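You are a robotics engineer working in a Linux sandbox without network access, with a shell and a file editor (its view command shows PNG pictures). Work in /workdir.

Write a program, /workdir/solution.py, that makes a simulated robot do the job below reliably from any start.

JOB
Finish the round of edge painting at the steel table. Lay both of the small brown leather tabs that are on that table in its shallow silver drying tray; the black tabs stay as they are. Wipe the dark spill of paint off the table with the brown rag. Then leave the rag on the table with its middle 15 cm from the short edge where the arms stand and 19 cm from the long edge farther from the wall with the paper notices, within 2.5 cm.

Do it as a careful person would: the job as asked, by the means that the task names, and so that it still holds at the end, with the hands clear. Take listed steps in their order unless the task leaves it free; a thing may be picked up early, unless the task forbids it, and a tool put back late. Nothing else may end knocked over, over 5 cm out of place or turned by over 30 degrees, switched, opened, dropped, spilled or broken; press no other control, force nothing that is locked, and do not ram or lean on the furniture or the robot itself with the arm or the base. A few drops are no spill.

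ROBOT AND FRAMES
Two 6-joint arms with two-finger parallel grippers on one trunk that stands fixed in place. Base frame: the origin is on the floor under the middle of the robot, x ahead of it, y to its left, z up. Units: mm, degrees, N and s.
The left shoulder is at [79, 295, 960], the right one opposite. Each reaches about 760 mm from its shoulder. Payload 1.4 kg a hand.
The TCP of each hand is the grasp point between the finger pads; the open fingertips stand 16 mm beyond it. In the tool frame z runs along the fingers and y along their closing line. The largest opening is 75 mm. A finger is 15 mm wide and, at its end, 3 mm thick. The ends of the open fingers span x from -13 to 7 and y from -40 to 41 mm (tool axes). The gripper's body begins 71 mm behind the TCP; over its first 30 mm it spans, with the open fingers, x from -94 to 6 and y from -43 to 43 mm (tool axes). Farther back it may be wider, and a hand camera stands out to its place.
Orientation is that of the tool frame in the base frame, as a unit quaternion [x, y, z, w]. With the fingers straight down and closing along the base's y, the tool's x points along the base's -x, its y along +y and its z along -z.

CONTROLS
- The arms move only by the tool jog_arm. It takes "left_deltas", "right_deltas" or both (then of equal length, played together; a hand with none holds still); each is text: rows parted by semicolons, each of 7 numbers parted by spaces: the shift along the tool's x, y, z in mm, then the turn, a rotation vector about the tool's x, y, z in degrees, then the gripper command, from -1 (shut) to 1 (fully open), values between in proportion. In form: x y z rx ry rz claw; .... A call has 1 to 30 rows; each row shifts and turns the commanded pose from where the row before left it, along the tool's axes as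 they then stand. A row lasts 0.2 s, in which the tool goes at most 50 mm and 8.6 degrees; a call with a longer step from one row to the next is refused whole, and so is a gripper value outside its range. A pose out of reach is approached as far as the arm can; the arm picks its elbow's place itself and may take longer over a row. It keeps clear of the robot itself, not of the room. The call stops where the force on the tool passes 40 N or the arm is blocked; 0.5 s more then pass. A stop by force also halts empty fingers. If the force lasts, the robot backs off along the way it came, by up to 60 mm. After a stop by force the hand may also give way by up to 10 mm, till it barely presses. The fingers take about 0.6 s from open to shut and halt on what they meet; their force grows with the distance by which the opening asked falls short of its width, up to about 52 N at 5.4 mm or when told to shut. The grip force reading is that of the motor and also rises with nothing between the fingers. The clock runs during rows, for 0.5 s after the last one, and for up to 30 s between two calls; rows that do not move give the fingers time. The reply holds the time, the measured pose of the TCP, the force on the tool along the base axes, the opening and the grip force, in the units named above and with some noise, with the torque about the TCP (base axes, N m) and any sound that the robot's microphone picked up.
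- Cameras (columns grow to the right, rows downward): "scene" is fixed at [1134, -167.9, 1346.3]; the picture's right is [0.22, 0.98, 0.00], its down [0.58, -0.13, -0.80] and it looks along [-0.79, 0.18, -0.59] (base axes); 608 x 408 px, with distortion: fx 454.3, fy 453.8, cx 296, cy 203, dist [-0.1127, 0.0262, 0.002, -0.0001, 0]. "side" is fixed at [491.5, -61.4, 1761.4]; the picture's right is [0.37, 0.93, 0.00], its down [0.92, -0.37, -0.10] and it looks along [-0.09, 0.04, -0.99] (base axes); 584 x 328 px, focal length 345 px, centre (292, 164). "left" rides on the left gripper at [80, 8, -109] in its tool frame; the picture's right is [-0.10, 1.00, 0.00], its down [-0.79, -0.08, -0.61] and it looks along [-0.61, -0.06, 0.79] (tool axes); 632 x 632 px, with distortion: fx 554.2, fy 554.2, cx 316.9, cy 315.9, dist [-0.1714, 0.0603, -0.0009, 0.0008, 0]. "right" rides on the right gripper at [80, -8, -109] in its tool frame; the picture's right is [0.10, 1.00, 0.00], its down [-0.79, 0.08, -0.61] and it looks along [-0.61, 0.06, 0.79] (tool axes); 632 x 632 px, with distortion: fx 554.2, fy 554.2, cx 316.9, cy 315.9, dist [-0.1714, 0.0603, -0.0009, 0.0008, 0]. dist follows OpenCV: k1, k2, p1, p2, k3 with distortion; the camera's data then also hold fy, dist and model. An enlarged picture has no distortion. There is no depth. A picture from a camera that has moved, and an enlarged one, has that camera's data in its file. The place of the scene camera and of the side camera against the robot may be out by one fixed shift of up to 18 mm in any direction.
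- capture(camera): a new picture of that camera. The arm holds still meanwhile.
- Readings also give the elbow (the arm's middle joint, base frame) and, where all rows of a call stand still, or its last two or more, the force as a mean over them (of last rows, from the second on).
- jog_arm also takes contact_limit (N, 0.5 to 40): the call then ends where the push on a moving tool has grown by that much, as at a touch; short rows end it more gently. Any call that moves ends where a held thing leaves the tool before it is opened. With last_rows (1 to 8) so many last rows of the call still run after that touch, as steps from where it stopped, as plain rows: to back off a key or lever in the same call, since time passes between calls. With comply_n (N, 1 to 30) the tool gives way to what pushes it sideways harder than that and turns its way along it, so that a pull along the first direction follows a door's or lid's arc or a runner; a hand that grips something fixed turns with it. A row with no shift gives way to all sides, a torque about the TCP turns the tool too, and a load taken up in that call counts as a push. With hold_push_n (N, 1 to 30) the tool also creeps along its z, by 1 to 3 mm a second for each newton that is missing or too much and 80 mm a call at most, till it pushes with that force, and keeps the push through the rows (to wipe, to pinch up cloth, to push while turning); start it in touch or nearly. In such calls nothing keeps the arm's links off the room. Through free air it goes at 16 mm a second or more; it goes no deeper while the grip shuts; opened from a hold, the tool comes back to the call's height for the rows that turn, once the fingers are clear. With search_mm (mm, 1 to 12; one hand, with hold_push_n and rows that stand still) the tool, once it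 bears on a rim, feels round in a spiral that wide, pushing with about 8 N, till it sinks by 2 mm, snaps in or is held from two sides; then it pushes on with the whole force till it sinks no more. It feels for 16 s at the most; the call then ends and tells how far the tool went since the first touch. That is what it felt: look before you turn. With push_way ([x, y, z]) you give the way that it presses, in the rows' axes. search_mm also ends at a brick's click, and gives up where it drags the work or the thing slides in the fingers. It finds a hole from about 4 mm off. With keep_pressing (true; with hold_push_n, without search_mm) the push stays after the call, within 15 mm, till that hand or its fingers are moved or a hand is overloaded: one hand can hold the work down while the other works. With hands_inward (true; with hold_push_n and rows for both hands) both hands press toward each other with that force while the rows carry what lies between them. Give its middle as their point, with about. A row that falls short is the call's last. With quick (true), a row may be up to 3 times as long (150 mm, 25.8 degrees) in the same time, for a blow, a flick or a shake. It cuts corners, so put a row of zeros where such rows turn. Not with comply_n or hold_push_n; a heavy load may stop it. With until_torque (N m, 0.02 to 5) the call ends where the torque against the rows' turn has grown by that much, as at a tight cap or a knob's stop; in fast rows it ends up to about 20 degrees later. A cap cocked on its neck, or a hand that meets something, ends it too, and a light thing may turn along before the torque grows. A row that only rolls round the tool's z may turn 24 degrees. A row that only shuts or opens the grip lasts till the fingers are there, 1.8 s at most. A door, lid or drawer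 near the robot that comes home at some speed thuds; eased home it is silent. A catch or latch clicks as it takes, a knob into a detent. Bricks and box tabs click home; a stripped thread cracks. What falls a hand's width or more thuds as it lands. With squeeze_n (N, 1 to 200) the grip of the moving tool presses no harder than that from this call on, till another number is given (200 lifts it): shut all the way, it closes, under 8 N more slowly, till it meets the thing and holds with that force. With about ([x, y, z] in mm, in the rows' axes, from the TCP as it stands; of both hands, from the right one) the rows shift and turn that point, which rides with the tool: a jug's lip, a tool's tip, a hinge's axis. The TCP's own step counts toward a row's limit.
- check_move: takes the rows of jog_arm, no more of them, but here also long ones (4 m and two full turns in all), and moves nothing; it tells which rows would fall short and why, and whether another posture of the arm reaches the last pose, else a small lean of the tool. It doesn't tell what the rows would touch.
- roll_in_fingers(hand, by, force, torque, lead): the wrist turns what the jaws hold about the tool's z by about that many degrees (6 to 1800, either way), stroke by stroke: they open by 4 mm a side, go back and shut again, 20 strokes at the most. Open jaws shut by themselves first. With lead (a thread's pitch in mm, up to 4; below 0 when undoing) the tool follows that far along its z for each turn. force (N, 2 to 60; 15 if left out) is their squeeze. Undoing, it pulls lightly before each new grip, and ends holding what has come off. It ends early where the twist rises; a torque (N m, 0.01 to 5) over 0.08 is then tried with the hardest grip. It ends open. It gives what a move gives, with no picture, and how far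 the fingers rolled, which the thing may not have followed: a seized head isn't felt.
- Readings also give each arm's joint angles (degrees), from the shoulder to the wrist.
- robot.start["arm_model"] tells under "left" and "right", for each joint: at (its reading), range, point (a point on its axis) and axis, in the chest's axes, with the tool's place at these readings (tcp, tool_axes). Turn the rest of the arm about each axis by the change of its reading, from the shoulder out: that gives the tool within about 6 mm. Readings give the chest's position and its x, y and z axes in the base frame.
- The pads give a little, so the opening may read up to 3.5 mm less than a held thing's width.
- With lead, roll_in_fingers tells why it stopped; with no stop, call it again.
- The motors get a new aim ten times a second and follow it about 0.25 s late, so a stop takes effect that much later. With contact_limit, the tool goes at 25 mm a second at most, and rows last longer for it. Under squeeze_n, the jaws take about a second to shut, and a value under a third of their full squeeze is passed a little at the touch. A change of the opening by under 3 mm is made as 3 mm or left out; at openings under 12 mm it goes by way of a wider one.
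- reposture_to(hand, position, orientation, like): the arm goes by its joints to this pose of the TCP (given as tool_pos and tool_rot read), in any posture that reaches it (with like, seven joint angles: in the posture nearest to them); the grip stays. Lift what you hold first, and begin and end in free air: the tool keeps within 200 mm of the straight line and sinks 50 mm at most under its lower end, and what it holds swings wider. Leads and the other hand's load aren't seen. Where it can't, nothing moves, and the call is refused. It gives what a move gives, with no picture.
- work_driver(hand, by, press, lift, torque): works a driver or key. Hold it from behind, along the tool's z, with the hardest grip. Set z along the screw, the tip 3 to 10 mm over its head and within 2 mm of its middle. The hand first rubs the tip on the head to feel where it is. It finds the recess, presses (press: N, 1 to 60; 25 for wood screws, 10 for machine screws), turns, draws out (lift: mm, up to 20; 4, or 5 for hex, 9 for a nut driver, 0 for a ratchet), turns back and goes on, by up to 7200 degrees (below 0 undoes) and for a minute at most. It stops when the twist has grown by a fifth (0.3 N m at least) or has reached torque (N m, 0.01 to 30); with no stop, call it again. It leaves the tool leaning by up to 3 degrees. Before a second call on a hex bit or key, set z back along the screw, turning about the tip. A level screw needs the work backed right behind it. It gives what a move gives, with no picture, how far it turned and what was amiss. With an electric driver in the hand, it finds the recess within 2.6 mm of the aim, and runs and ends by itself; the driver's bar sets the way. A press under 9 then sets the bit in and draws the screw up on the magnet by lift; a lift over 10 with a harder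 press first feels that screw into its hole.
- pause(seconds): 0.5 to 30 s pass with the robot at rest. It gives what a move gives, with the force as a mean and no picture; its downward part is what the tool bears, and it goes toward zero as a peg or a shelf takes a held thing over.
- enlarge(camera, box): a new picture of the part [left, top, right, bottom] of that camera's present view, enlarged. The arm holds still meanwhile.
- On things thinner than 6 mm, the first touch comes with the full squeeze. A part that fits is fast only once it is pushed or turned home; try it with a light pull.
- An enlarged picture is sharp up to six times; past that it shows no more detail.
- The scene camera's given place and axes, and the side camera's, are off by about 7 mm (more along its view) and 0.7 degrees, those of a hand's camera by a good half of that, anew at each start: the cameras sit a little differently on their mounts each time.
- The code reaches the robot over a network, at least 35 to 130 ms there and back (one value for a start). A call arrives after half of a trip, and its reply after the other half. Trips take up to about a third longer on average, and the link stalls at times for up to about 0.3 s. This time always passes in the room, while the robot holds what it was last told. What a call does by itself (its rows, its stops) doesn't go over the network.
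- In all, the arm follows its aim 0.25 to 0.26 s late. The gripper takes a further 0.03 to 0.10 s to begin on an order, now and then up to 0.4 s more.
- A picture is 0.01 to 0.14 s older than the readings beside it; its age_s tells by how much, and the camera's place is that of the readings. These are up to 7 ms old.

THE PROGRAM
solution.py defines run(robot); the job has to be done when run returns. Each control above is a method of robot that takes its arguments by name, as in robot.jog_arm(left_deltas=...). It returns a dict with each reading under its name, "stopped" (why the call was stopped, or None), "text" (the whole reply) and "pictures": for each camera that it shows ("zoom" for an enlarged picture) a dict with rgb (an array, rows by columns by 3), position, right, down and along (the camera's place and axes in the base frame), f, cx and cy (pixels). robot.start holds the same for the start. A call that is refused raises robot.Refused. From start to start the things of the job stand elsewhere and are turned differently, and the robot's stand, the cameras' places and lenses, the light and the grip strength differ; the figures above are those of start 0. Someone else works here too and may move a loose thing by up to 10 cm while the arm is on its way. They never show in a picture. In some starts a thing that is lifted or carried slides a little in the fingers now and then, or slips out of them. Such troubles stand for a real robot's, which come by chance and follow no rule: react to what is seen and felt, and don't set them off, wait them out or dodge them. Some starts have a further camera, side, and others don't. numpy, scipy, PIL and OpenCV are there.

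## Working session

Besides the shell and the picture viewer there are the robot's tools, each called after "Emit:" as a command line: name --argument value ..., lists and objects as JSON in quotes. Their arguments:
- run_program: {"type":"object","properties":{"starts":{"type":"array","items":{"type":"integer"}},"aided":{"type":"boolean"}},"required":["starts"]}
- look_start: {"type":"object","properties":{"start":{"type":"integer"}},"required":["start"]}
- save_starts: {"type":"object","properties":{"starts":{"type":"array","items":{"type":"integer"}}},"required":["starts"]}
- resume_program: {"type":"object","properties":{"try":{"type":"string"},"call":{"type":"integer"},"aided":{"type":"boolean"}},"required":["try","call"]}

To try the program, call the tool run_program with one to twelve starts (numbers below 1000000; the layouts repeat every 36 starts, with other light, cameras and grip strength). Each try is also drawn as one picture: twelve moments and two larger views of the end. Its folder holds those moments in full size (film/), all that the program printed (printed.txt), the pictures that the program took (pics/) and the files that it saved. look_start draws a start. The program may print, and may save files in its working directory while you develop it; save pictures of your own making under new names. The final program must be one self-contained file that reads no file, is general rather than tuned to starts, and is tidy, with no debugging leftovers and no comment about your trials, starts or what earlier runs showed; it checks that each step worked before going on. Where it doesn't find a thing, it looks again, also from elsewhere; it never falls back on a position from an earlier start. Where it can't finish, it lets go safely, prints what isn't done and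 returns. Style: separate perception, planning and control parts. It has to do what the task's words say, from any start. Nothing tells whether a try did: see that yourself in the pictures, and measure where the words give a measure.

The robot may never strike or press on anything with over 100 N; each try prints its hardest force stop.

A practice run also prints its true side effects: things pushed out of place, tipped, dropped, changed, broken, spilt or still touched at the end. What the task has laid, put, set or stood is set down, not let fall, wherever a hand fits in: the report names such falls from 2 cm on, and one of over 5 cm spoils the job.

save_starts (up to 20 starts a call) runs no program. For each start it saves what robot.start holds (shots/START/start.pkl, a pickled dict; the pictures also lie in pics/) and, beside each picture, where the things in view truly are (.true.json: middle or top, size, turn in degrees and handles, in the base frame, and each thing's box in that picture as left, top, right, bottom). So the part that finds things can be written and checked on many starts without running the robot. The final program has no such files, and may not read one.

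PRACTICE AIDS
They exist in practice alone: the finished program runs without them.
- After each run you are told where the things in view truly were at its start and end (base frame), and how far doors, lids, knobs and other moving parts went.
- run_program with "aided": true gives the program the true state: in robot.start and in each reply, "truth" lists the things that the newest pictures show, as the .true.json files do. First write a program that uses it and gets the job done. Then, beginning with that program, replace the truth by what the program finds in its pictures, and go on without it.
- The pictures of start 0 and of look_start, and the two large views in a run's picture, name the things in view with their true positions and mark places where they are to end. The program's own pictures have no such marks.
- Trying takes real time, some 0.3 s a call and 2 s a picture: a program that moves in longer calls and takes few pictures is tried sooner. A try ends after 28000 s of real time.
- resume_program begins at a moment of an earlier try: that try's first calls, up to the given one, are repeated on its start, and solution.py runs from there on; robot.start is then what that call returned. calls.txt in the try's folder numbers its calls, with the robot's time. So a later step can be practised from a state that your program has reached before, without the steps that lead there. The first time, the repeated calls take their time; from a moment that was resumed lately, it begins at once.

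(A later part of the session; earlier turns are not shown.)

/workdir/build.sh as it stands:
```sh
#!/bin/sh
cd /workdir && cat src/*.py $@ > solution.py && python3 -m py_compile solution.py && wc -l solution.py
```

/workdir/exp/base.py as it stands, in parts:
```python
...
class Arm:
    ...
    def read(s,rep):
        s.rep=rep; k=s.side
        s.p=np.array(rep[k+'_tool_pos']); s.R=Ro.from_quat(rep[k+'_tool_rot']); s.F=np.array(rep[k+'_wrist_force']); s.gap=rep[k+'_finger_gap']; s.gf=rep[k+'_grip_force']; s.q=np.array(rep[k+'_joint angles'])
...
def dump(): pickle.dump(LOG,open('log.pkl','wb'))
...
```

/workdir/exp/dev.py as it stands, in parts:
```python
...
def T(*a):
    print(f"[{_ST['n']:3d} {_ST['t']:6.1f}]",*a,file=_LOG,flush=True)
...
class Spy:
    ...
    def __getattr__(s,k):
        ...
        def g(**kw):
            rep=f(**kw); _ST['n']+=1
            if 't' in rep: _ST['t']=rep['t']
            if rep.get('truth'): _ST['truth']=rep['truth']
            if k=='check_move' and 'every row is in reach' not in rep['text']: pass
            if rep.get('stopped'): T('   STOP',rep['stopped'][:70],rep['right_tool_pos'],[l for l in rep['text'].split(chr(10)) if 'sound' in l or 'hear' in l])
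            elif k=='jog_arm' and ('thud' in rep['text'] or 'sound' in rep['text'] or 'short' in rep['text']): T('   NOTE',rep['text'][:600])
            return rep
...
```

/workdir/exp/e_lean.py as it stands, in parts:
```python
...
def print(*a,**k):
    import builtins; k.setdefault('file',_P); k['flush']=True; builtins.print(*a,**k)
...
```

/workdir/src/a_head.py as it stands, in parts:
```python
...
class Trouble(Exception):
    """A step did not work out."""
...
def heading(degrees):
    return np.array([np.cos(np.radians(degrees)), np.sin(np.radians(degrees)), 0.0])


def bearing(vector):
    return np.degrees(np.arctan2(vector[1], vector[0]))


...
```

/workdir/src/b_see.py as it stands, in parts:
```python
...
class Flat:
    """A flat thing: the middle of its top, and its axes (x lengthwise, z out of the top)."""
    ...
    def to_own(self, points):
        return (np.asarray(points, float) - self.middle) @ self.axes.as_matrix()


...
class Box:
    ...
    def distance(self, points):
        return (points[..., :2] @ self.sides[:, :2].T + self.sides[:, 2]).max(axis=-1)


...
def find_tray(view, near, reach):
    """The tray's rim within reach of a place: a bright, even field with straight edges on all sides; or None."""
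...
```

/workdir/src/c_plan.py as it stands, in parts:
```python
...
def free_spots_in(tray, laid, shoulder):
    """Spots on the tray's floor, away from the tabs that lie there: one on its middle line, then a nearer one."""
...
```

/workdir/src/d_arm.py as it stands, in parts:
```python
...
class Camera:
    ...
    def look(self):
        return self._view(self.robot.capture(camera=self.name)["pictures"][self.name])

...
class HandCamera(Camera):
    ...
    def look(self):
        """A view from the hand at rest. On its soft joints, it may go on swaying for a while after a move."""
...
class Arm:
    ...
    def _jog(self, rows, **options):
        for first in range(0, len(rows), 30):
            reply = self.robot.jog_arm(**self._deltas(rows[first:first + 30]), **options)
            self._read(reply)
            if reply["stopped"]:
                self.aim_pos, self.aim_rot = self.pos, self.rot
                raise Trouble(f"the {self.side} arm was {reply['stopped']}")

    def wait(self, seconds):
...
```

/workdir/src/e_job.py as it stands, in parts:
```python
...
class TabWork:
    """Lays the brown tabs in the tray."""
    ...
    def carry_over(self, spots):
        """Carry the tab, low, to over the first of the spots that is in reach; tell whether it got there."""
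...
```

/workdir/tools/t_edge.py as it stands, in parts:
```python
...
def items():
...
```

Emit:
run_program --starts '[0]'

```text
start 0: the program ran to its end; ended at 13 s after 8 calls; force stops 0; side effects: none; picture: runs/058_start0/film.png
truly, at the start (base frame, mm): leather tab middle [392.0, -85.0, 751.0], turned -90.0 degrees; drying tray middle [600.0, -245.0, 758.0], turned 0.0 degrees; leather tab middle [410.0, -10.0, 751.0], turned 156.0 degrees; wiping rag middle [436.0, 143.0, 760.0], its own corners [[357.0, 187.0, 759.0], [362.0, 91.0, 762.0], [510.0, 70.0, 757.0], [502.0, 163.0, 760.0]], 39% lying open; pink paint box flap middle [364.0, -152.0, 807.0], turned to -0.0 degrees (shut 0.0, open 115.0); edge paint box middle [360.0, -194.0, 788.0], turned -95.0 degrees; pink box roller middle [358.0, -224.0, 794.0], turned to 0.0 degrees (shut 0.0, open 360.0); leather tab middle [340.0, -68.0, 751.0], turned -58.0 degrees; leather tab middle [324.0, 7.0, 751.0], turned -88.0 degrees; leather tab middle [347.0, 14.0, 751.0], turned -66.0 degrees; round bamboo stand middle [374.0, -199.0, 759.0], turned -90.0 degrees; leather tab middle [370.0, 3.0, 751.0], turned -68.0 degrees; leather tab middle [419.0, -96.0, 754.0], turned -45.0 degrees; leather tab middle [425.0, -118.0, 755.0], turned -63.0 degrees; leather tab middle [423.0, -82.0, 753.0], turned -13.0 degrees; leather tab middle [432.0, -76.0, 759.0], turned 2.0 degrees
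truly, at the end (base frame, mm): leather tab middle [392.0, -85.0, 751.0], turned -90.0 degrees; drying tray middle [600.0, -245.0, 758.0], turned 0.0 degrees; leather tab middle [410.0, -10.0, 751.0], turned 156.0 degrees; wiping rag middle [436.0, 143.0, 760.0], its own corners [[357.0, 187.0, 759.0], [362.0, 91.0, 762.0], [510.0, 70.0, 757.0], [502.0, 163.0, 760.0]], 39% lying open; pink box roller middle [358.0, -224.0, 794.0], turned to 0.0 degrees (shut 0.0, open 360.0); edge paint box middle [360.0, -194.0, 788.0], turned -95.0 degrees; pink paint box flap middle [364.0, -152.0, 807.0], turned to -0.0 degrees (shut 0.0, open 115.0); round bamboo stand middle [374.0, -199.0, 759.0], turned -90.0 degrees; leather tab middle [444.0, -136.0, 755.0], turned -35.0 degrees; leather tab middle [425.0, -118.0, 755.0], turned -63.0 degrees; leather tab middle [460.0, -144.0, 761.0], turned 11.0 degrees; leather tab middle [470.0, -153.0, 753.0], turned 18.0 degrees; leather tab middle [340.0, -68.0, 751.0], turned -58.0 degrees; leather tab middle [419.0, -96.0, 754.0], turned -45.0 degrees; leather tab middle [473.0, -146.0, 759.0], turned -12.0 degrees; leather tab middle [484.0, -164.0, 753.0], turned -30.0 degrees
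truly, parts that move: pink paint box flap turns from 0 (shut) to 115 (open) degrees: -0 at the start, -0 to -0 on the way, -0 at the end; pink box roller turns from 0 (shut) to 360 (open) degrees: 0 at the start, 0 to 0 on the way, 0 at the end
1], 'right_elbow': [309.8, -273.0, 1088.1], "right joints allow a turn about the tool's z of": [110.0, -120.0]}
   TEXT: ["right joints allow a turn about the tool's z of: [110.0, -120.0]"]
{'stopped': None, 't': 6.3, 'right_tool_pos': [414.8, -252.5, 894.4], 'right_tool_rot': [-0.002, 1.0, -0.003, -0.002], 'right_wrist_force': [5.4, -0.2, 0.4], 'right_wrist_torque': [-0.06, 0.0, 0.01], 'right_finger_gap': 75.1, 'right_grip_force': 0.0, 'right_joint angles': [6.9, 31.0, 0.0, 84.6, 64.7, 90.3, 6.7], 'right_elbow': [215.1, -280.9, 1186.0], "right joints allow a turn about the tool's z of": [110.0, -130.0]}
   TEXT: ["right joints allow a turn about the tool's z of: [110.0, -130.0]"]
{'stopped': None, 't': 8.1, 'right_tool_pos': [312.8, -251.8, 896.9], 'right_tool_rot': [-0.002, 1.0, -0.003, -0.003], 'right_wrist_force': [3.1, -0.8, 0.9], 'right_wrist_torque': [-0.05, 0.09, 0.06], 'right_finger_gap': 75.1, 'right_grip_force': 0.1, 'right_joint angles': [9.4, 9.6, 0.0, 113.4, 57.3, 90.3, 9.2], 'right_elbow': [122.9, -288.9, 1219.9], "right joints allow a turn about the tool's z of": [110.0, -130.0]}
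   TEXT: ["right joints allow a turn about the tool's z of: [110.0, -130.0]"]
{'stopped': None, 't': 11.6, 'right_tool_pos': [313.9, -252.8, 897.5], 'right_tool_rot': [0.847, 0.531, 0.001, 0.001], 'right_wrist_force': [2.4, -0.6, -0.1], 'right_wrist_torque': [-0.02, -0.02, 0.05], 'right_finger_gap': 75.1, 'right_grip_force': 0.0, 'right_joint angles': [2.0, -5.0, 0.0, 128.5, 56.4, 90.1, 117.8], 'right_elbow': [57.0, -299.8, 1222.9], 'right hand out of reach, approached as far as the arm can': 'row 15 (row 15: joint 6 at its end (1 is at the shoulder); short by 1.0 mm and 4.0 degrees)', "right joints allow a turn about the tool's z of": [0.0, -250.0]}
   TEXT: ['right hand out of reach, approached as far as the arm can: row 15 (row 15: joint 6 at its end (1 is at the shoulder); short by 1.0 mm and 4.0 degrees)', "right joints allow a turn about the tool's z of: [0.0, -250.0]"]
{'stopped': None, 't': 13.4, 'right_tool_pos': [311.7, -251.4, 898.4], 'right_tool_rot': [0.613, 0.79, 0.002, 0.002], 'right_wrist_force': [-0.2, -0.3, 0.3], 'right_wrist_torque': [0.02, 0.04, 0.04], 'right_finger_gap': 75.1, 'right_grip_force': 0.0, 'right_joint angles': [1.3, 0.8, 0.0, 122.7, 56.2, 89.9, 77.0], 'right_elbow': [84.0, -298.9, 1224.1], "right joints allow a turn about the tool's z of": [40.0, -210.0]}
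   TEXT: ["right joints allow a turn about the tool's z of: [40.0, -210.0]"]
```

```bash
cd /workdir; head -8 runs/058_start0/printed.txt | cut -c1-900; grep -n -A22 "173.5\]    NOTE" runs/051_start2040/trace.txt | tail -12; sed -n 226,233p runs/051_start2040/calls.txt
```

```text
pos [ 500.5 -249.9  902. ] aim [ 500. -250.  900.]
12 right hand would fall short: row 1, 2, 3, 4, 5, 6, 7, 8, 9, 10, 11, 12 (row 1: joint 4 at its end (1 is at the shoulder); short by 20.0 mm and 0.0 degrees; no clear posture reaches the last pose from here)
{'stopped': None, 't': 3.5, 'right_tool_pos': [531.2, -246.6, 897.9], 'right_tool_rot': [0.0, 0.999, -0.001, 0.043], 'right_wrist_force': [-13.1, -1.3, -3.4], 'right_wrist_torque': [-0.03, -0.58, -0.04], 'right_finger_gap': 75.1, 'right_grip_force': 0.3, 'right_joint angles': [6.1, 60.9, 0.0, 30.8, 83.4, 90.6, 6.1], 'right_elbow': [308.9, -272.8, 1087.9], 'right hand out of reach, approached as far as the arm can': 'row 1 (row 1: joint 4 at its end (1 is at the shoulder); short by 21.0 mm and 0.0 degrees)', "right joints allow a turn about the tool's z of": [110.0, -120.0]}
   TEXT: ['right hand out of reach, approached as far as the arm can: row 1 (row 1: joint 4 at its end (1 is at the shoulder); short by 21.0 mm and 0.0 degrees)', "right joints allow a turn about the tool's z of: [110.0, -120.0]"]
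{'stopped': None, 't': 4.5, 'right_tool_pos': [531.5, -247.1, 896.7], 'right_tool_rot': [0.001, 0.999, -0.001, 0.042], 'right_wrist_force': [-10.9, -0.9, -4.7], 'right_mean force': [-11.19, -0.9, -4.11], 'right_wrist_torque': [-0.03, -0.56, -0.04], 'right_finger_gap': 75.1, 'right_grip_force': 0.0, 'right_joint angles': [6.1, 61.1, 0.0, 30.8, 83.4, 90.6, 6.1], 'right_elbow': [309.8, -273.0, 1088.1], "right joints allow a turn about the tool's z of": [110.0, -120.0]}
   TEXT: ["right joints allow a turn about the tool's z of: [110.0, -120.0]"]
{'stopped': None, 't': 6.3, 'right_tool_pos': [414.8, -252.5, 894.4], 'right_tool_rot': [-0.002, 1.0, -0.003, -0.002], 'right_wrist_force': [5.4, -0.2, 0.4], 'right_wrist_torque': [-0.06, 0.0, 0.01], 'right_finger_gap': 75.1, 'right_grip_force': 0.0, 'right_joint angles': [6.9, 31.0, 0.0, 84.6, 64.7, 90.3, 6.7], 'right_elbow': [215.1, -280.9, 1186.0], "right joints allow a turn about the tool's z of": [110.0, -130.0]}
   TEXT: ["right joints allow a turn about the tool's z of: [110.0, -130.0]"]
99-right_tool_rot: [0.008, 0.932, 0.023, 0.361]
100-right_wrist_force: [1.5, 0.6, 0.2]
101-right_mean force: [2.04, 0.03, 0.05]
102-right_wrist_torque: [0.0, -0.01, 0.01]
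103-right_finger_gap: 41.0
104-right_grip_force: 0.2
105-right_joint angles:
106-[230  173.5] set_gap None right tip [ 696.3 -301.5  768.6] lag [15.7  1.  18.1] gap 41.0 lean 40
107-[232  176.2] let_go None right tip [ 662.8 -302.   836.5] lag [-5.3  0.4 -6.3] gap 41.0 lean 40
108-[232  176.2] let_go None right tip [ 662.8 -302.   836.5] lag [-5.3  0.4 -6.3] gap 41.0 lean 40
109-[236  178.1] travel True right tip [ 543.9 -301.9  906.4] lag [-14.1   0.9 -13. ] gap 74.9 lean 16
110-[239  179.2] drift_between -> 0.345
226 167.7 s jog_arm
227 168.9 s jog_arm
228 169.9 s jog_arm
229 171.7 s jog_arm
230 173.5 s jog_arm
231 175.0 s jog_arm
232 176.2 s jog_arm
233 176.2 s check_move
```

```bash
cd /workdir; f(){ grep -v -e drift_between -e '^left_' -e '^right_' $1 | cut -c1-190; }; f runs/057_start5043/trace.txt | sed -n 87,135p; echo; echo 5049;  f runs/057_start5049/trace.txt | awk '/carry_over/{p=1} p' | head -50; cat tools/mont.py
```

```text
[250  219.3] tabs_in_tray [array([-31.4,  -4.1, -14. ])] box (array([ 316.3, -226.4,  750. ]), 13506)
[253  220.8] travel True right tip [ 485.  -241.3  930.5] lag [-6.2 -1.4  3.6] gap 74.8 lean 6
[259  223.7] travel True right tip [ 546.8 -225.8  845.1] lag [-2.  -2.   3.4] gap 74.8 lean 7
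[263  224.8] see_tab Flat([ 555.7 -220.2  758. ] yaw 178 tilt [0. 0.])
[265  227.9] travel True right tip [ 289.5 -235.7  961.1] lag [ 0.  -1.7 -0.9] gap 74.8 lean 0
[268  229.0] survey (array([ 315. , -226.1,  750. ]), 13746)
[273  229.0] choose_pinch Pinch(yaw 180 spot [-0. -0.] gap 22.0 m -0.5 lean 12)
[278  233.5] see_tab Flat([ 556.8 -223.5  758. ] yaw 177 tilt [0. 0.])
[279  235.9] set_gap None right tip [ 560.4 -219.9  807.2] lag [1.7 0.3 3.5] gap 21.8 lean 12
[288  246.2] sink_to False right tip [ 560.1 -224.1  765.8] lag [ 0.4 -0.2  3.7] gap 21.8 lean 12
[292  247.3] see_tab None
[292  247.3] reach_round TROUBLE the tab is not to be seen where it was
[292  247.3] pick_up TROUBLE the tab is not to be seen where it was
[294  250.0] let_go None right tip [ 545.9 -226.5  830.6] lag [-1.1 -0.7 -8.7] gap 21.8 lean 11
[296  251.8] travel True right tip [ 483.5 -293.9  926.1] lag [ 1.7  0.2 -3.2] gap 74.8 lean 0
[299  252.9] find_tray -> Flat([ 547.6 -296.7  766. ] yaw 3 tilt [0. 0.])
[299  252.9] tabs_in_tray [array([-33. ,  -2.2, -14. ])] box (array([ 315. , -226.1,  750. ]), 13746)
[302  254.8] travel True right tip [ 498.6 -230.2  920.8] lag [-0.  -0.9 -6.1] gap 74.8 lean 5
[308  257.4] travel True right tip [ 461.2 -282.   920.9] lag [-1.1  0.5 -6. ] gap 74.8 lean 5
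[314  260.5] travel True right tip [ 546.1 -229.4  844.6] lag [ 1.5 -2.8  2.9] gap 74.8 lean 7
[318  261.6] see_tab Flat([ 554.8 -222.3  758. ] yaw 177 tilt [0. 0.])
[320  264.7] travel True right tip [ 291.  -237.5  959.2] lag [ 2.7 -3.7 -2.8] gap 74.8 lean 0
[323  265.8] survey (array([ 315.2, -225.8,  750. ]), 13631)
[324  265.8] choose_pinch Pinch(yaw 270 spot [ 0. -0.] gap 37.0 m -1.7 lean 0)
[328  270.1] see_tab None
[328  270.1] reach_round TROUBLE the tab is not to be seen where it was
[328  270.1] pick_up TROUBLE the tab is not to be seen where it was
[329  271.6] let_go None right tip [ 544.1 -225.2  830.3] lag [-1.5 -1.4 -8.7] gap 46.6 lean 1
[331  274.7] travel True right tip [ 483.4 -296.6  922.9] lag [ 2.6  0.3 -6.4] gap 74.8 lean 1
[334  275.9] find_tray -> Flat([ 548.6 -297.6  766. ] yaw 3 tilt [0. 0.])
[334  275.9] tabs_in_tray [array([-34.2,  -1.5, -14. ])] box (array([ 315.2, -225.8,  750. ]), 13631)
[337  277.8] travel True right tip [ 499.9 -232.9  923.5] lag [ 2.1 -1.7 -3.4] gap 74.8 lean 5
[344  280.7] travel True right tip [ 542.1 -227.8  847.7] lag [ 1.2 -0.8  7.4] gap 74.8 lean 13
[348  281.9] see_tab Flat([ 558.2 -224.7  758. ] yaw 175 tilt [0. 0.])
[350  284.7] travel True right tip [ 289.  -233.7  960.1] lag [ 0.8 -0.1 -1.9] gap 74.8 lean 0
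[353  285.9] survey (array([ 314.8, -226.1,  750. ]), 13769)
[354  285.9] choose_pinch Pinch(yaw 90 spot [-0.  0.] gap 37.0 m -1.8 lean 0)
[359  291.1] see_tab Flat([ 551.4 -230.4  758. ] yaw 175 tilt [0. 0.])
[360  293.6] set_gap None right tip [ 561.2 -223.   808.6] lag [2.8 1.7 5.6] gap 36.8 lean 1
[366  300.7] sink_to False right tip [ 551.7 -230.9  768.7] lag [1.9 0.8 1.6] gap 36.8 lean 0
[370  301.9] see_tab Flat([ 550.7 -230.6  758. ] yaw 175 tilt [0. 0.])
[370  301.9] is_over True [ 0.2  1.  10.8] Pinch(yaw 90 spot [-0.  0.] gap 37.0 m -1.5 lean 0)
[377  308.7] sink_to True right tip [ 551.2 -230.7  765.5] lag [ 3.7 -0.   8.9] gap 36.8 lean 1
[377  308.7] reach_round TROUBLE the fingers did not get down beside the tab
[377  308.7] pick_up TROUBLE the fingers did not get down beside the tab
[379  311.2] let_go None right tip [ 533.6 -231.5  833.8] lag [-1.3  1.  -5.2] gap 36.8 lean 0
[382  314.6] travel True right tip [ 466.2 -297.1  920.3] lag [ 1.2  0.8 -4.8] gap 74.8 lean 6
[385  315.8] find_tray -> Flat([ 545.5 -294.8  766. ] yaw 3 tilt [0. 0.])
[385  315.8] tabs_in_tray [array([-29.5,  -4.2, -14. ])] box (array([ 314.8, -226.1,  750. ]), 13769)

5049
[125  105.5] carry_over tip [ 607.7 -117.4  794.7] lag [1.8 0.4 6.6] gap 14.3 lean 25
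[126  105.5] find_tray -> None
[135  117.3] sink_to True right tip [ 611.5 -117.2  767.3] lag [10.3  2.3 14.4] gap 14.3 lean 26
[136  119.2] set_gap None right tip [ 612.9 -117.8  766.9] lag [11.6  1.7 13.9] gap 15.1 lean 27
[137  121.0] set_gap None right tip [ 610.  -117.9  765.5] lag [ 8.8  1.6 12.6] gap 25.1 lean 26
[139  123.9] let_go None right tip [ 589.9 -125.2  832.9] lag [ 1.2 -1.6 -7.4] gap 25.1 lean 24
[139  123.9] let_go None right tip [ 589.9 -125.2  832.9] lag [ 1.2 -1.6 -7.4] gap 25.1 lean 24
[144  126.2] travel True right tip [ 531.1 -144.2  904. ] lag [ 2.  -0.8 -7.5] gap 75.1 lean 17
[147  127.6] find_tray -> None
[148  127.6] find_tray -> Flat([ 593. -205.  766.] yaw 0 tilt [0. 0.])
[152  132.2] travel True right tip [ 497.  -217.4  913.6] lag [ 2.9 -0.2 -5.5] gap 75.1 lean 12
[155  133.6] find_tray -> Flat([ 594. -206.  766.] yaw 0 tilt [0. 0.])
[155  133.6] tabs_in_tray [] box (array([ 366.8, -127. ,  750. ]), 18995)
[160  136.3] travel True right tip [ 516.5 -147.6  914.3] lag [-2.8 -0.8  3.3] gap 75.1 lean 18
[169  140.5] travel True right tip [ 593.9 -133.4  835.7] lag [-0.3  2.8  7.1] gap 75.1 lean 24
[173  141.8] see_tab Flat([ 621.  -129.2  757.8] yaw 6 tilt [ -3.4 -10.4])
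[176  146.2] travel True right tip [ 346.  -139.6  960.1] lag [ 3.4  1.2 -1.9] gap 75.1 lean 0
[179  147.6] survey (array([ 367.1, -123.2,  750. ]), 12912)
[198  147.6] choose_pinch Pinch(yaw 0 spot [0. 0.] gap 22.0 m -2.6 lean 30)
[203  155.5] see_tab None
[203  155.5] reach_round TROUBLE the tab is not to be seen where it was
[203  155.5] pick_up TROUBLE the tab is not to be seen where it was
[204  157.3] let_go None right tip [ 616.5 -140.2  834.6] lag [ 1.1 -0.7 -6.7] gap 30.0 lean 31
[208  159.8] travel True right tip [ 497.9 -215.   915.8] lag [ 2.7  3.  -3.3] gap 74.5 lean 12
[211  161.2] find_tray -> Flat([ 594.9 -207.1  766. ] yaw 0 tilt [0. 0.])
[211  161.2] tabs_in_tray [] box (array([ 367.1, -123.2,  750. ]), 12912)
[216  163.9] travel True right tip [ 529.6 -156.1  915. ] lag [-2.3  0.2  4. ] gap 74.5 lean 18
[225  167.8] travel True right tip [ 593.6 -136.2  831.4] lag [-0.8 -0.   2.8] gap 74.5 lean 24
[229  169.1] see_tab Flat([ 620.6 -126.7  757.6] yaw 7 tilt [ -3.5 -10.5])
[232  173.5] travel True right tip [ 346.4 -137.5  959.7] lag [ 3.6 -0.4 -2.3] gap 74.5 lean 0
[235  174.8] survey (array([ 367.3, -123. ,  750. ]), 12800)
[262  174.8] choose_pinch Pinch(yaw 0 spot [0. 0.] gap 22.0 m -5.1 lean 30)
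[269  185.1] see_tab Flat([ 620.3 -126.3  757.8] yaw 7 tilt [ -3.3 -10.6])
[270  187.9] set_gap None right tip [ 626.8 -134.5  810.2] lag [ 2.5 -0.2  6.7] gap 22.7 lean 32
[285  205.2] sink_to False right tip [ 623.2 -126.8  764.4] lag [0.9 0.3 2.4] gap 22.7 lean 32
[289  206.6] see_tab None
[289  206.6] reach_round TROUBLE the tab is not to be seen where it was
[289  206.6] pick_up TROUBLE the tab is not to be seen where it was
[291  209.8] let_go None right tip [ 612.7 -130.7  836.9] lag [ 2.4  0.1 -4.5] gap 22.7 lean 32
[295  212.3] travel True right tip [ 497.8 -216.   914.4] lag [ 1.8  2.8 -4.7] gap 74.5 lean 11
[298  213.6] find_tray -> Flat([ 595.9 -204.1  766. ] yaw 0 tilt [0. 0.])
[298  213.6] tabs_in_tray [] box (array([ 367.3, -123. ,  750. ]), 12800)
[303  216.3] travel True right tip [ 531.3 -154.9  914.5] lag [-0.3 -0.7  3.5] gap 74.5 lean 18
[312  220.1] travel True right tip [ 594.1 -135.   835. ] lag [-1.1  0.1  6.4] gap 74.5 lean 24
[316  221.5] see_tab None
[323  226.2] travel True right tip [ 593.4 -136.4  820.3] lag [-2.  -0.6 -8.3] gap 74.5 lean 23
[327  227.6] see_tab None
[334  233.6] travel True right tip [ 593.  -134.5  822.7] lag [-2.   0.1 -5.9] gap 74.5 lean 23
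[338  234.9] see_tab Flat([ 621.4 -128.9  759.5] yaw 7 tilt [ -3.3 -11.1])
[341  239.4] travel True right tip [ 345.  -135.   960.1] lag [ 2.1  1.8 -1.9] gap 74.5 lean 1
import sys,cv2,numpy as np
def mont(files,out,cols,scale=1.0,labels=None):
    ims=[]
    for i,f in enumerate(files):
        im=cv2.imread(f) if isinstance(f,str) else f
        if im is None: im=np.zeros((100,100,3),np.uint8)
        im=cv2.resize(im,None,fx=scale,fy=scale,interpolation=cv2.INTER_AREA if scale<1 else cv2.INTER_CUBIC)
        l=labels[i] if labels else (f[-32:] if isinstance(f,str) else str(i))
        cv2.putText(im,str(l),(3,14),cv2.FONT_HERSHEY_SIMPLEX,0.45,(0,255,255),1)
        ims.append(im)
    h=max(i.shape[0] for i in ims); w=max(i.shape[1] for i in ims)
    rows=(len(ims)+cols-1)//cols
    M=np.zeros((rows*h,cols*w,3),np.uint8)
    for k,im in enumerate(ims):
        r,c=divmod(k,cols); M[r*h:r*h+im.shape[0],c*w:c*w+im.shape[1]]=im
    cv2.imwrite(out,M)
if __name__=='__main__':
    mont(sys.argv[4:],sys.argv[1],int(sys.argv[2]),float(sys.argv[3]))
```

```bash
cd /workdir; ls runs/057_start5049/pics | grep png | awk -F_ '$1+0>=170 && $1+0<=345' | tr '\n' ' '; P=runs/057_start5049/pics; python3 tools/mont.py view/m.png 4 0.6 $P/173_zoom.png $P/202_right.png $P/203_zoom.png $P/269_zoom.png $P/288_right.png $P/289_zoom.png $P/316_zoom.png $P/327_zoom.png
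```

```text
174_right.png 176_right.png 183_right.png 185_right.png 192_right.png 194_right.png 195_zoom.png 200_right.png 202_right.png 224_right.png 226_right.png 227_zoom.png 233_right.png 235_right.png 242_right.png 244_right.png 251_right.png 253_right.png 254_zoom.png 259_right.png 261_right.png 290_right.png 293_right.png 295_right.png 296_zoom.png 315_right.png 317_right.png 318_zoom.png 325_right.png 327_right.png 334_right.png 336_right.png 343_right.png 345_right.png [ WARN:0@0.012] global loadsave.cpp:275 findDecoder imread_('runs/057_start5049/pics/173_zoom.png'): can't open/read file: check file path/integrity
[ WARN:0@0.029] global loadsave.cpp:275 findDecoder imread_('runs/057_start5049/pics/203_zoom.png'): can't open/read file: check file path/integrity
[ WARN:0@0.030] global loadsave.cpp:275 findDecoder imread_('runs/057_start5049/pics/269_zoom.png'): can't open/read file: check file path/integrity
[ WARN:0@0.030] global loadsave.cpp:275 findDecoder imread_('runs/057_start5049/pics/288_right.png'): can't open/read file: check file path/integrity
[ WARN:0@0.030] global loadsave.cpp:275 findDecoder imread_('runs/057_start5049/pics/289_zoom.png'): can't open/read file: check file path/integrity
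[ WARN:0@0.030] global loadsave.cpp:275 findDecoder imread_('runs/057_start5049/pics/316_zoom.png'): can't open/read file: check file path/integrity
[ WARN:0@0.030] global loadsave.cpp:275 findDecoder imread_('runs/057_start5049/pics/327_zoom.png'): can't open/read file: check file path/integrity
```

View /workdir/view/m.png

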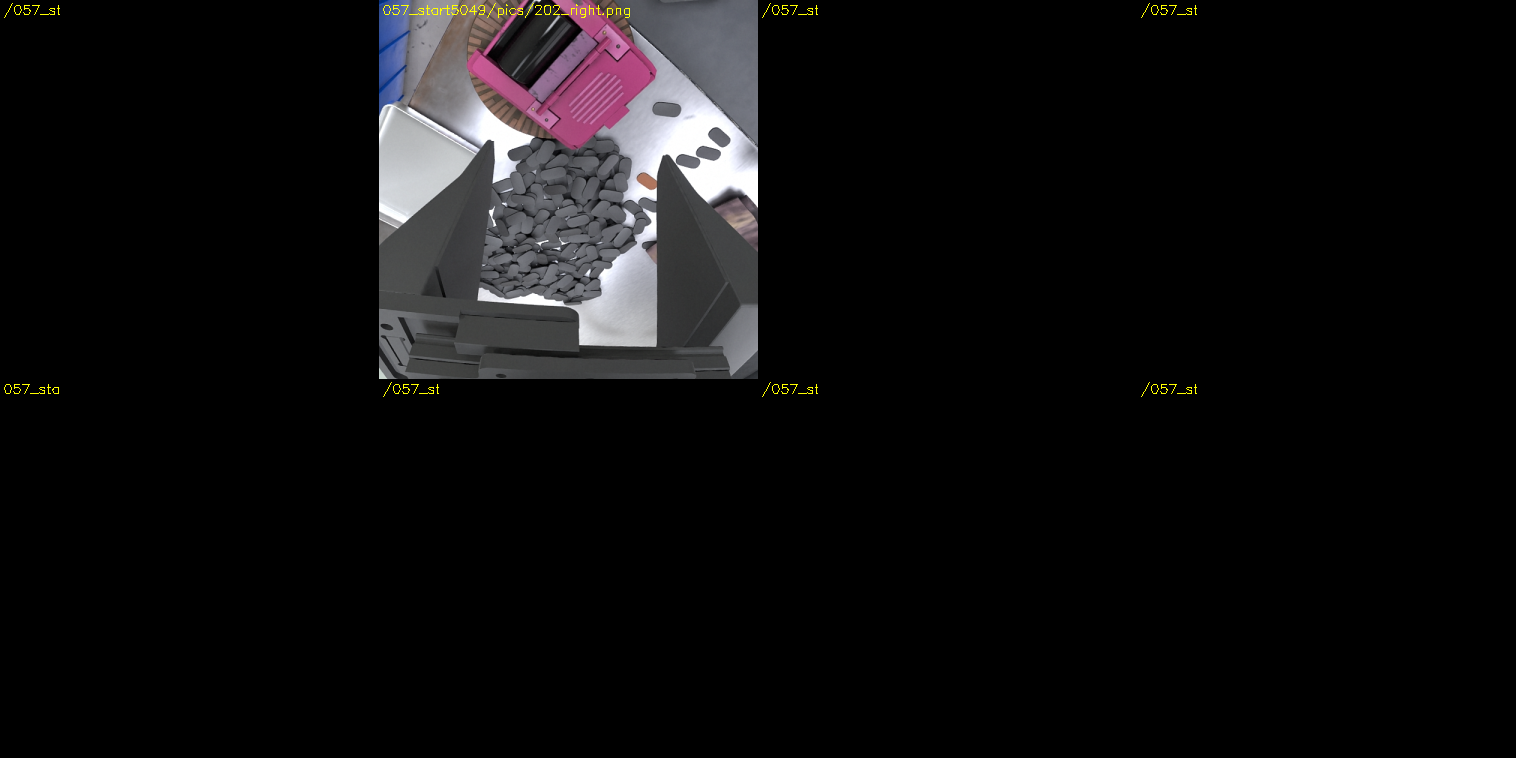

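```bash
cd /workdir; P=runs/057_start5049/pics; python3 tools/mont.py view/m.png 4 0.6 $P/194_right.png $P/195_zoom.png $P/226_right.png $P/227_zoom.png $P/253_right.png $P/254_zoom.png $P/295_right.png $P/296_zoom.png
```

```text
(no output)
```

View /workdir/view/m.png

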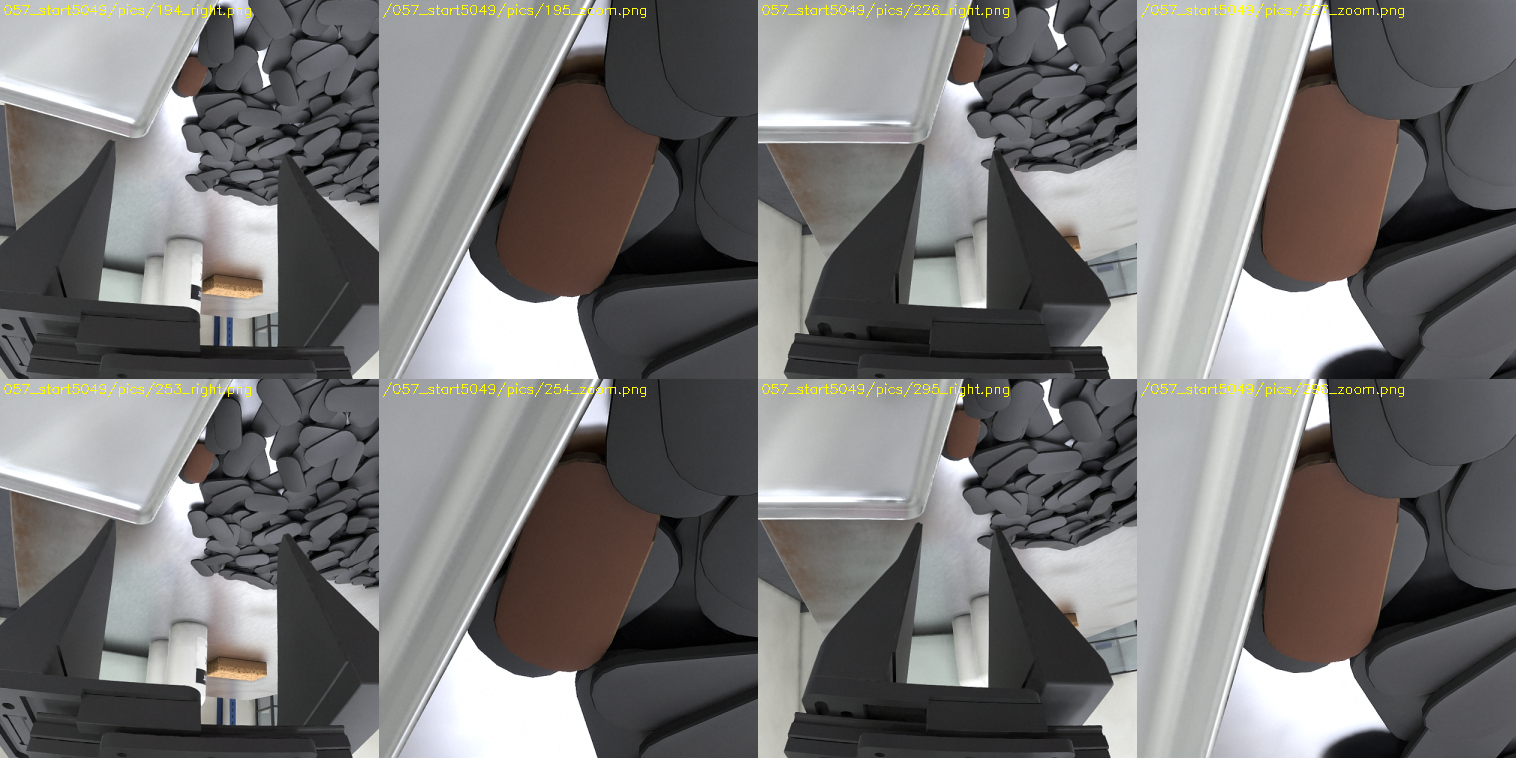

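```bash
cd /workdir; cp -r src exp/src_ctx9; python3 - <<'EOF'
p='src/d_arm.py'; s=open(p).read()
s=s.replace('''            if reply["stopped"]:
                self.aim_pos, self.aim_rot = self.pos, self.rot
                raise Trouble(f"the {self.side} arm was {reply['stopped']}")
''','''            if reply["stopped"] or "out of reach" in reply["text"]:
                self.aim_pos, self.aim_rot = self.pos, self.rot
                raise Trouble(f"the {self.side} arm was {reply['stopped'] or 'at the end of its reach'}")
''')
open(p,'w').write(s)
p='exp/dev.py'; s=open(p).read()
s=s.replace("T('   NOTE',rep['text'][:600])","T('   NOTE',[l for l in rep['text'].split(chr(10)) if not l.startswith(('left_','right_','chest','t:')) and 'joints allow' not in l])")
open(p,'w').write(s)
EOF
cat > exp/e_traysee.py <<'EOF'


_rng=np.random.default_rng()
_lay=TabWork.lay_in_tray
def _lay2(self,laid):
    arm=self.arm; true=self.tray; data=[]
    for k in range(7):
        d=(_rng.uniform(20,100) if k else 0)*heading(_rng.uniform(0,360))
        t=Flat(true.middle+d,true.axes)
        if self.box.distance(t.middle)<110 or t.middle[1]<true.middle[1]-50: continue
        try: self.carry_over(free_spots_in(t,laid,arm.shoulder))
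        except Trouble as e: print(e); continue
        if not arm.holding: raise Trouble('slip')
        out=[]
        for c in [*self.fixed_cameras,arm.camera]:
            v=c.look(); f=find_tray(v,t.middle,130); out.append(None if f is None else (f.middle-true.middle)[:2].round())
            data.append((c.name,{k:(np.uint8(x) if k=='rgb' else x) for k,x in v.__dict__.items() if k not in('grey','red','yellow')},t.middle,true.middle,bearing(true.axes.apply([1,0,0])),arm.tip))
        T('TRAYSEE',d[:2].round(),'tip',true.to_own(arm.tip)[:2].round(),*out)
    _pk.dump(data,open(f'tray{len(laid)}.pkl','wb'))
    return _lay(self,laid)
TabWork.lay_in_tray=_lay2
EOF
cat exp/e_tabs_only.py; ./build.sh exp/dev.py exp/e_tabs_only.py exp/e_traysee.py
```

```text
def run(robot):
    robot = Spy(robot)
    left, right = Arm(robot, "left"), Arm(robot, "right")
    tabs = TabWork(right, [Camera(robot, "scene"), Camera(robot, "side")])
    try:
        left.park()
        tabs.run()
        right.park()
    except Trouble as e:
        print("NOT DONE", e)
1400 solution.py
```

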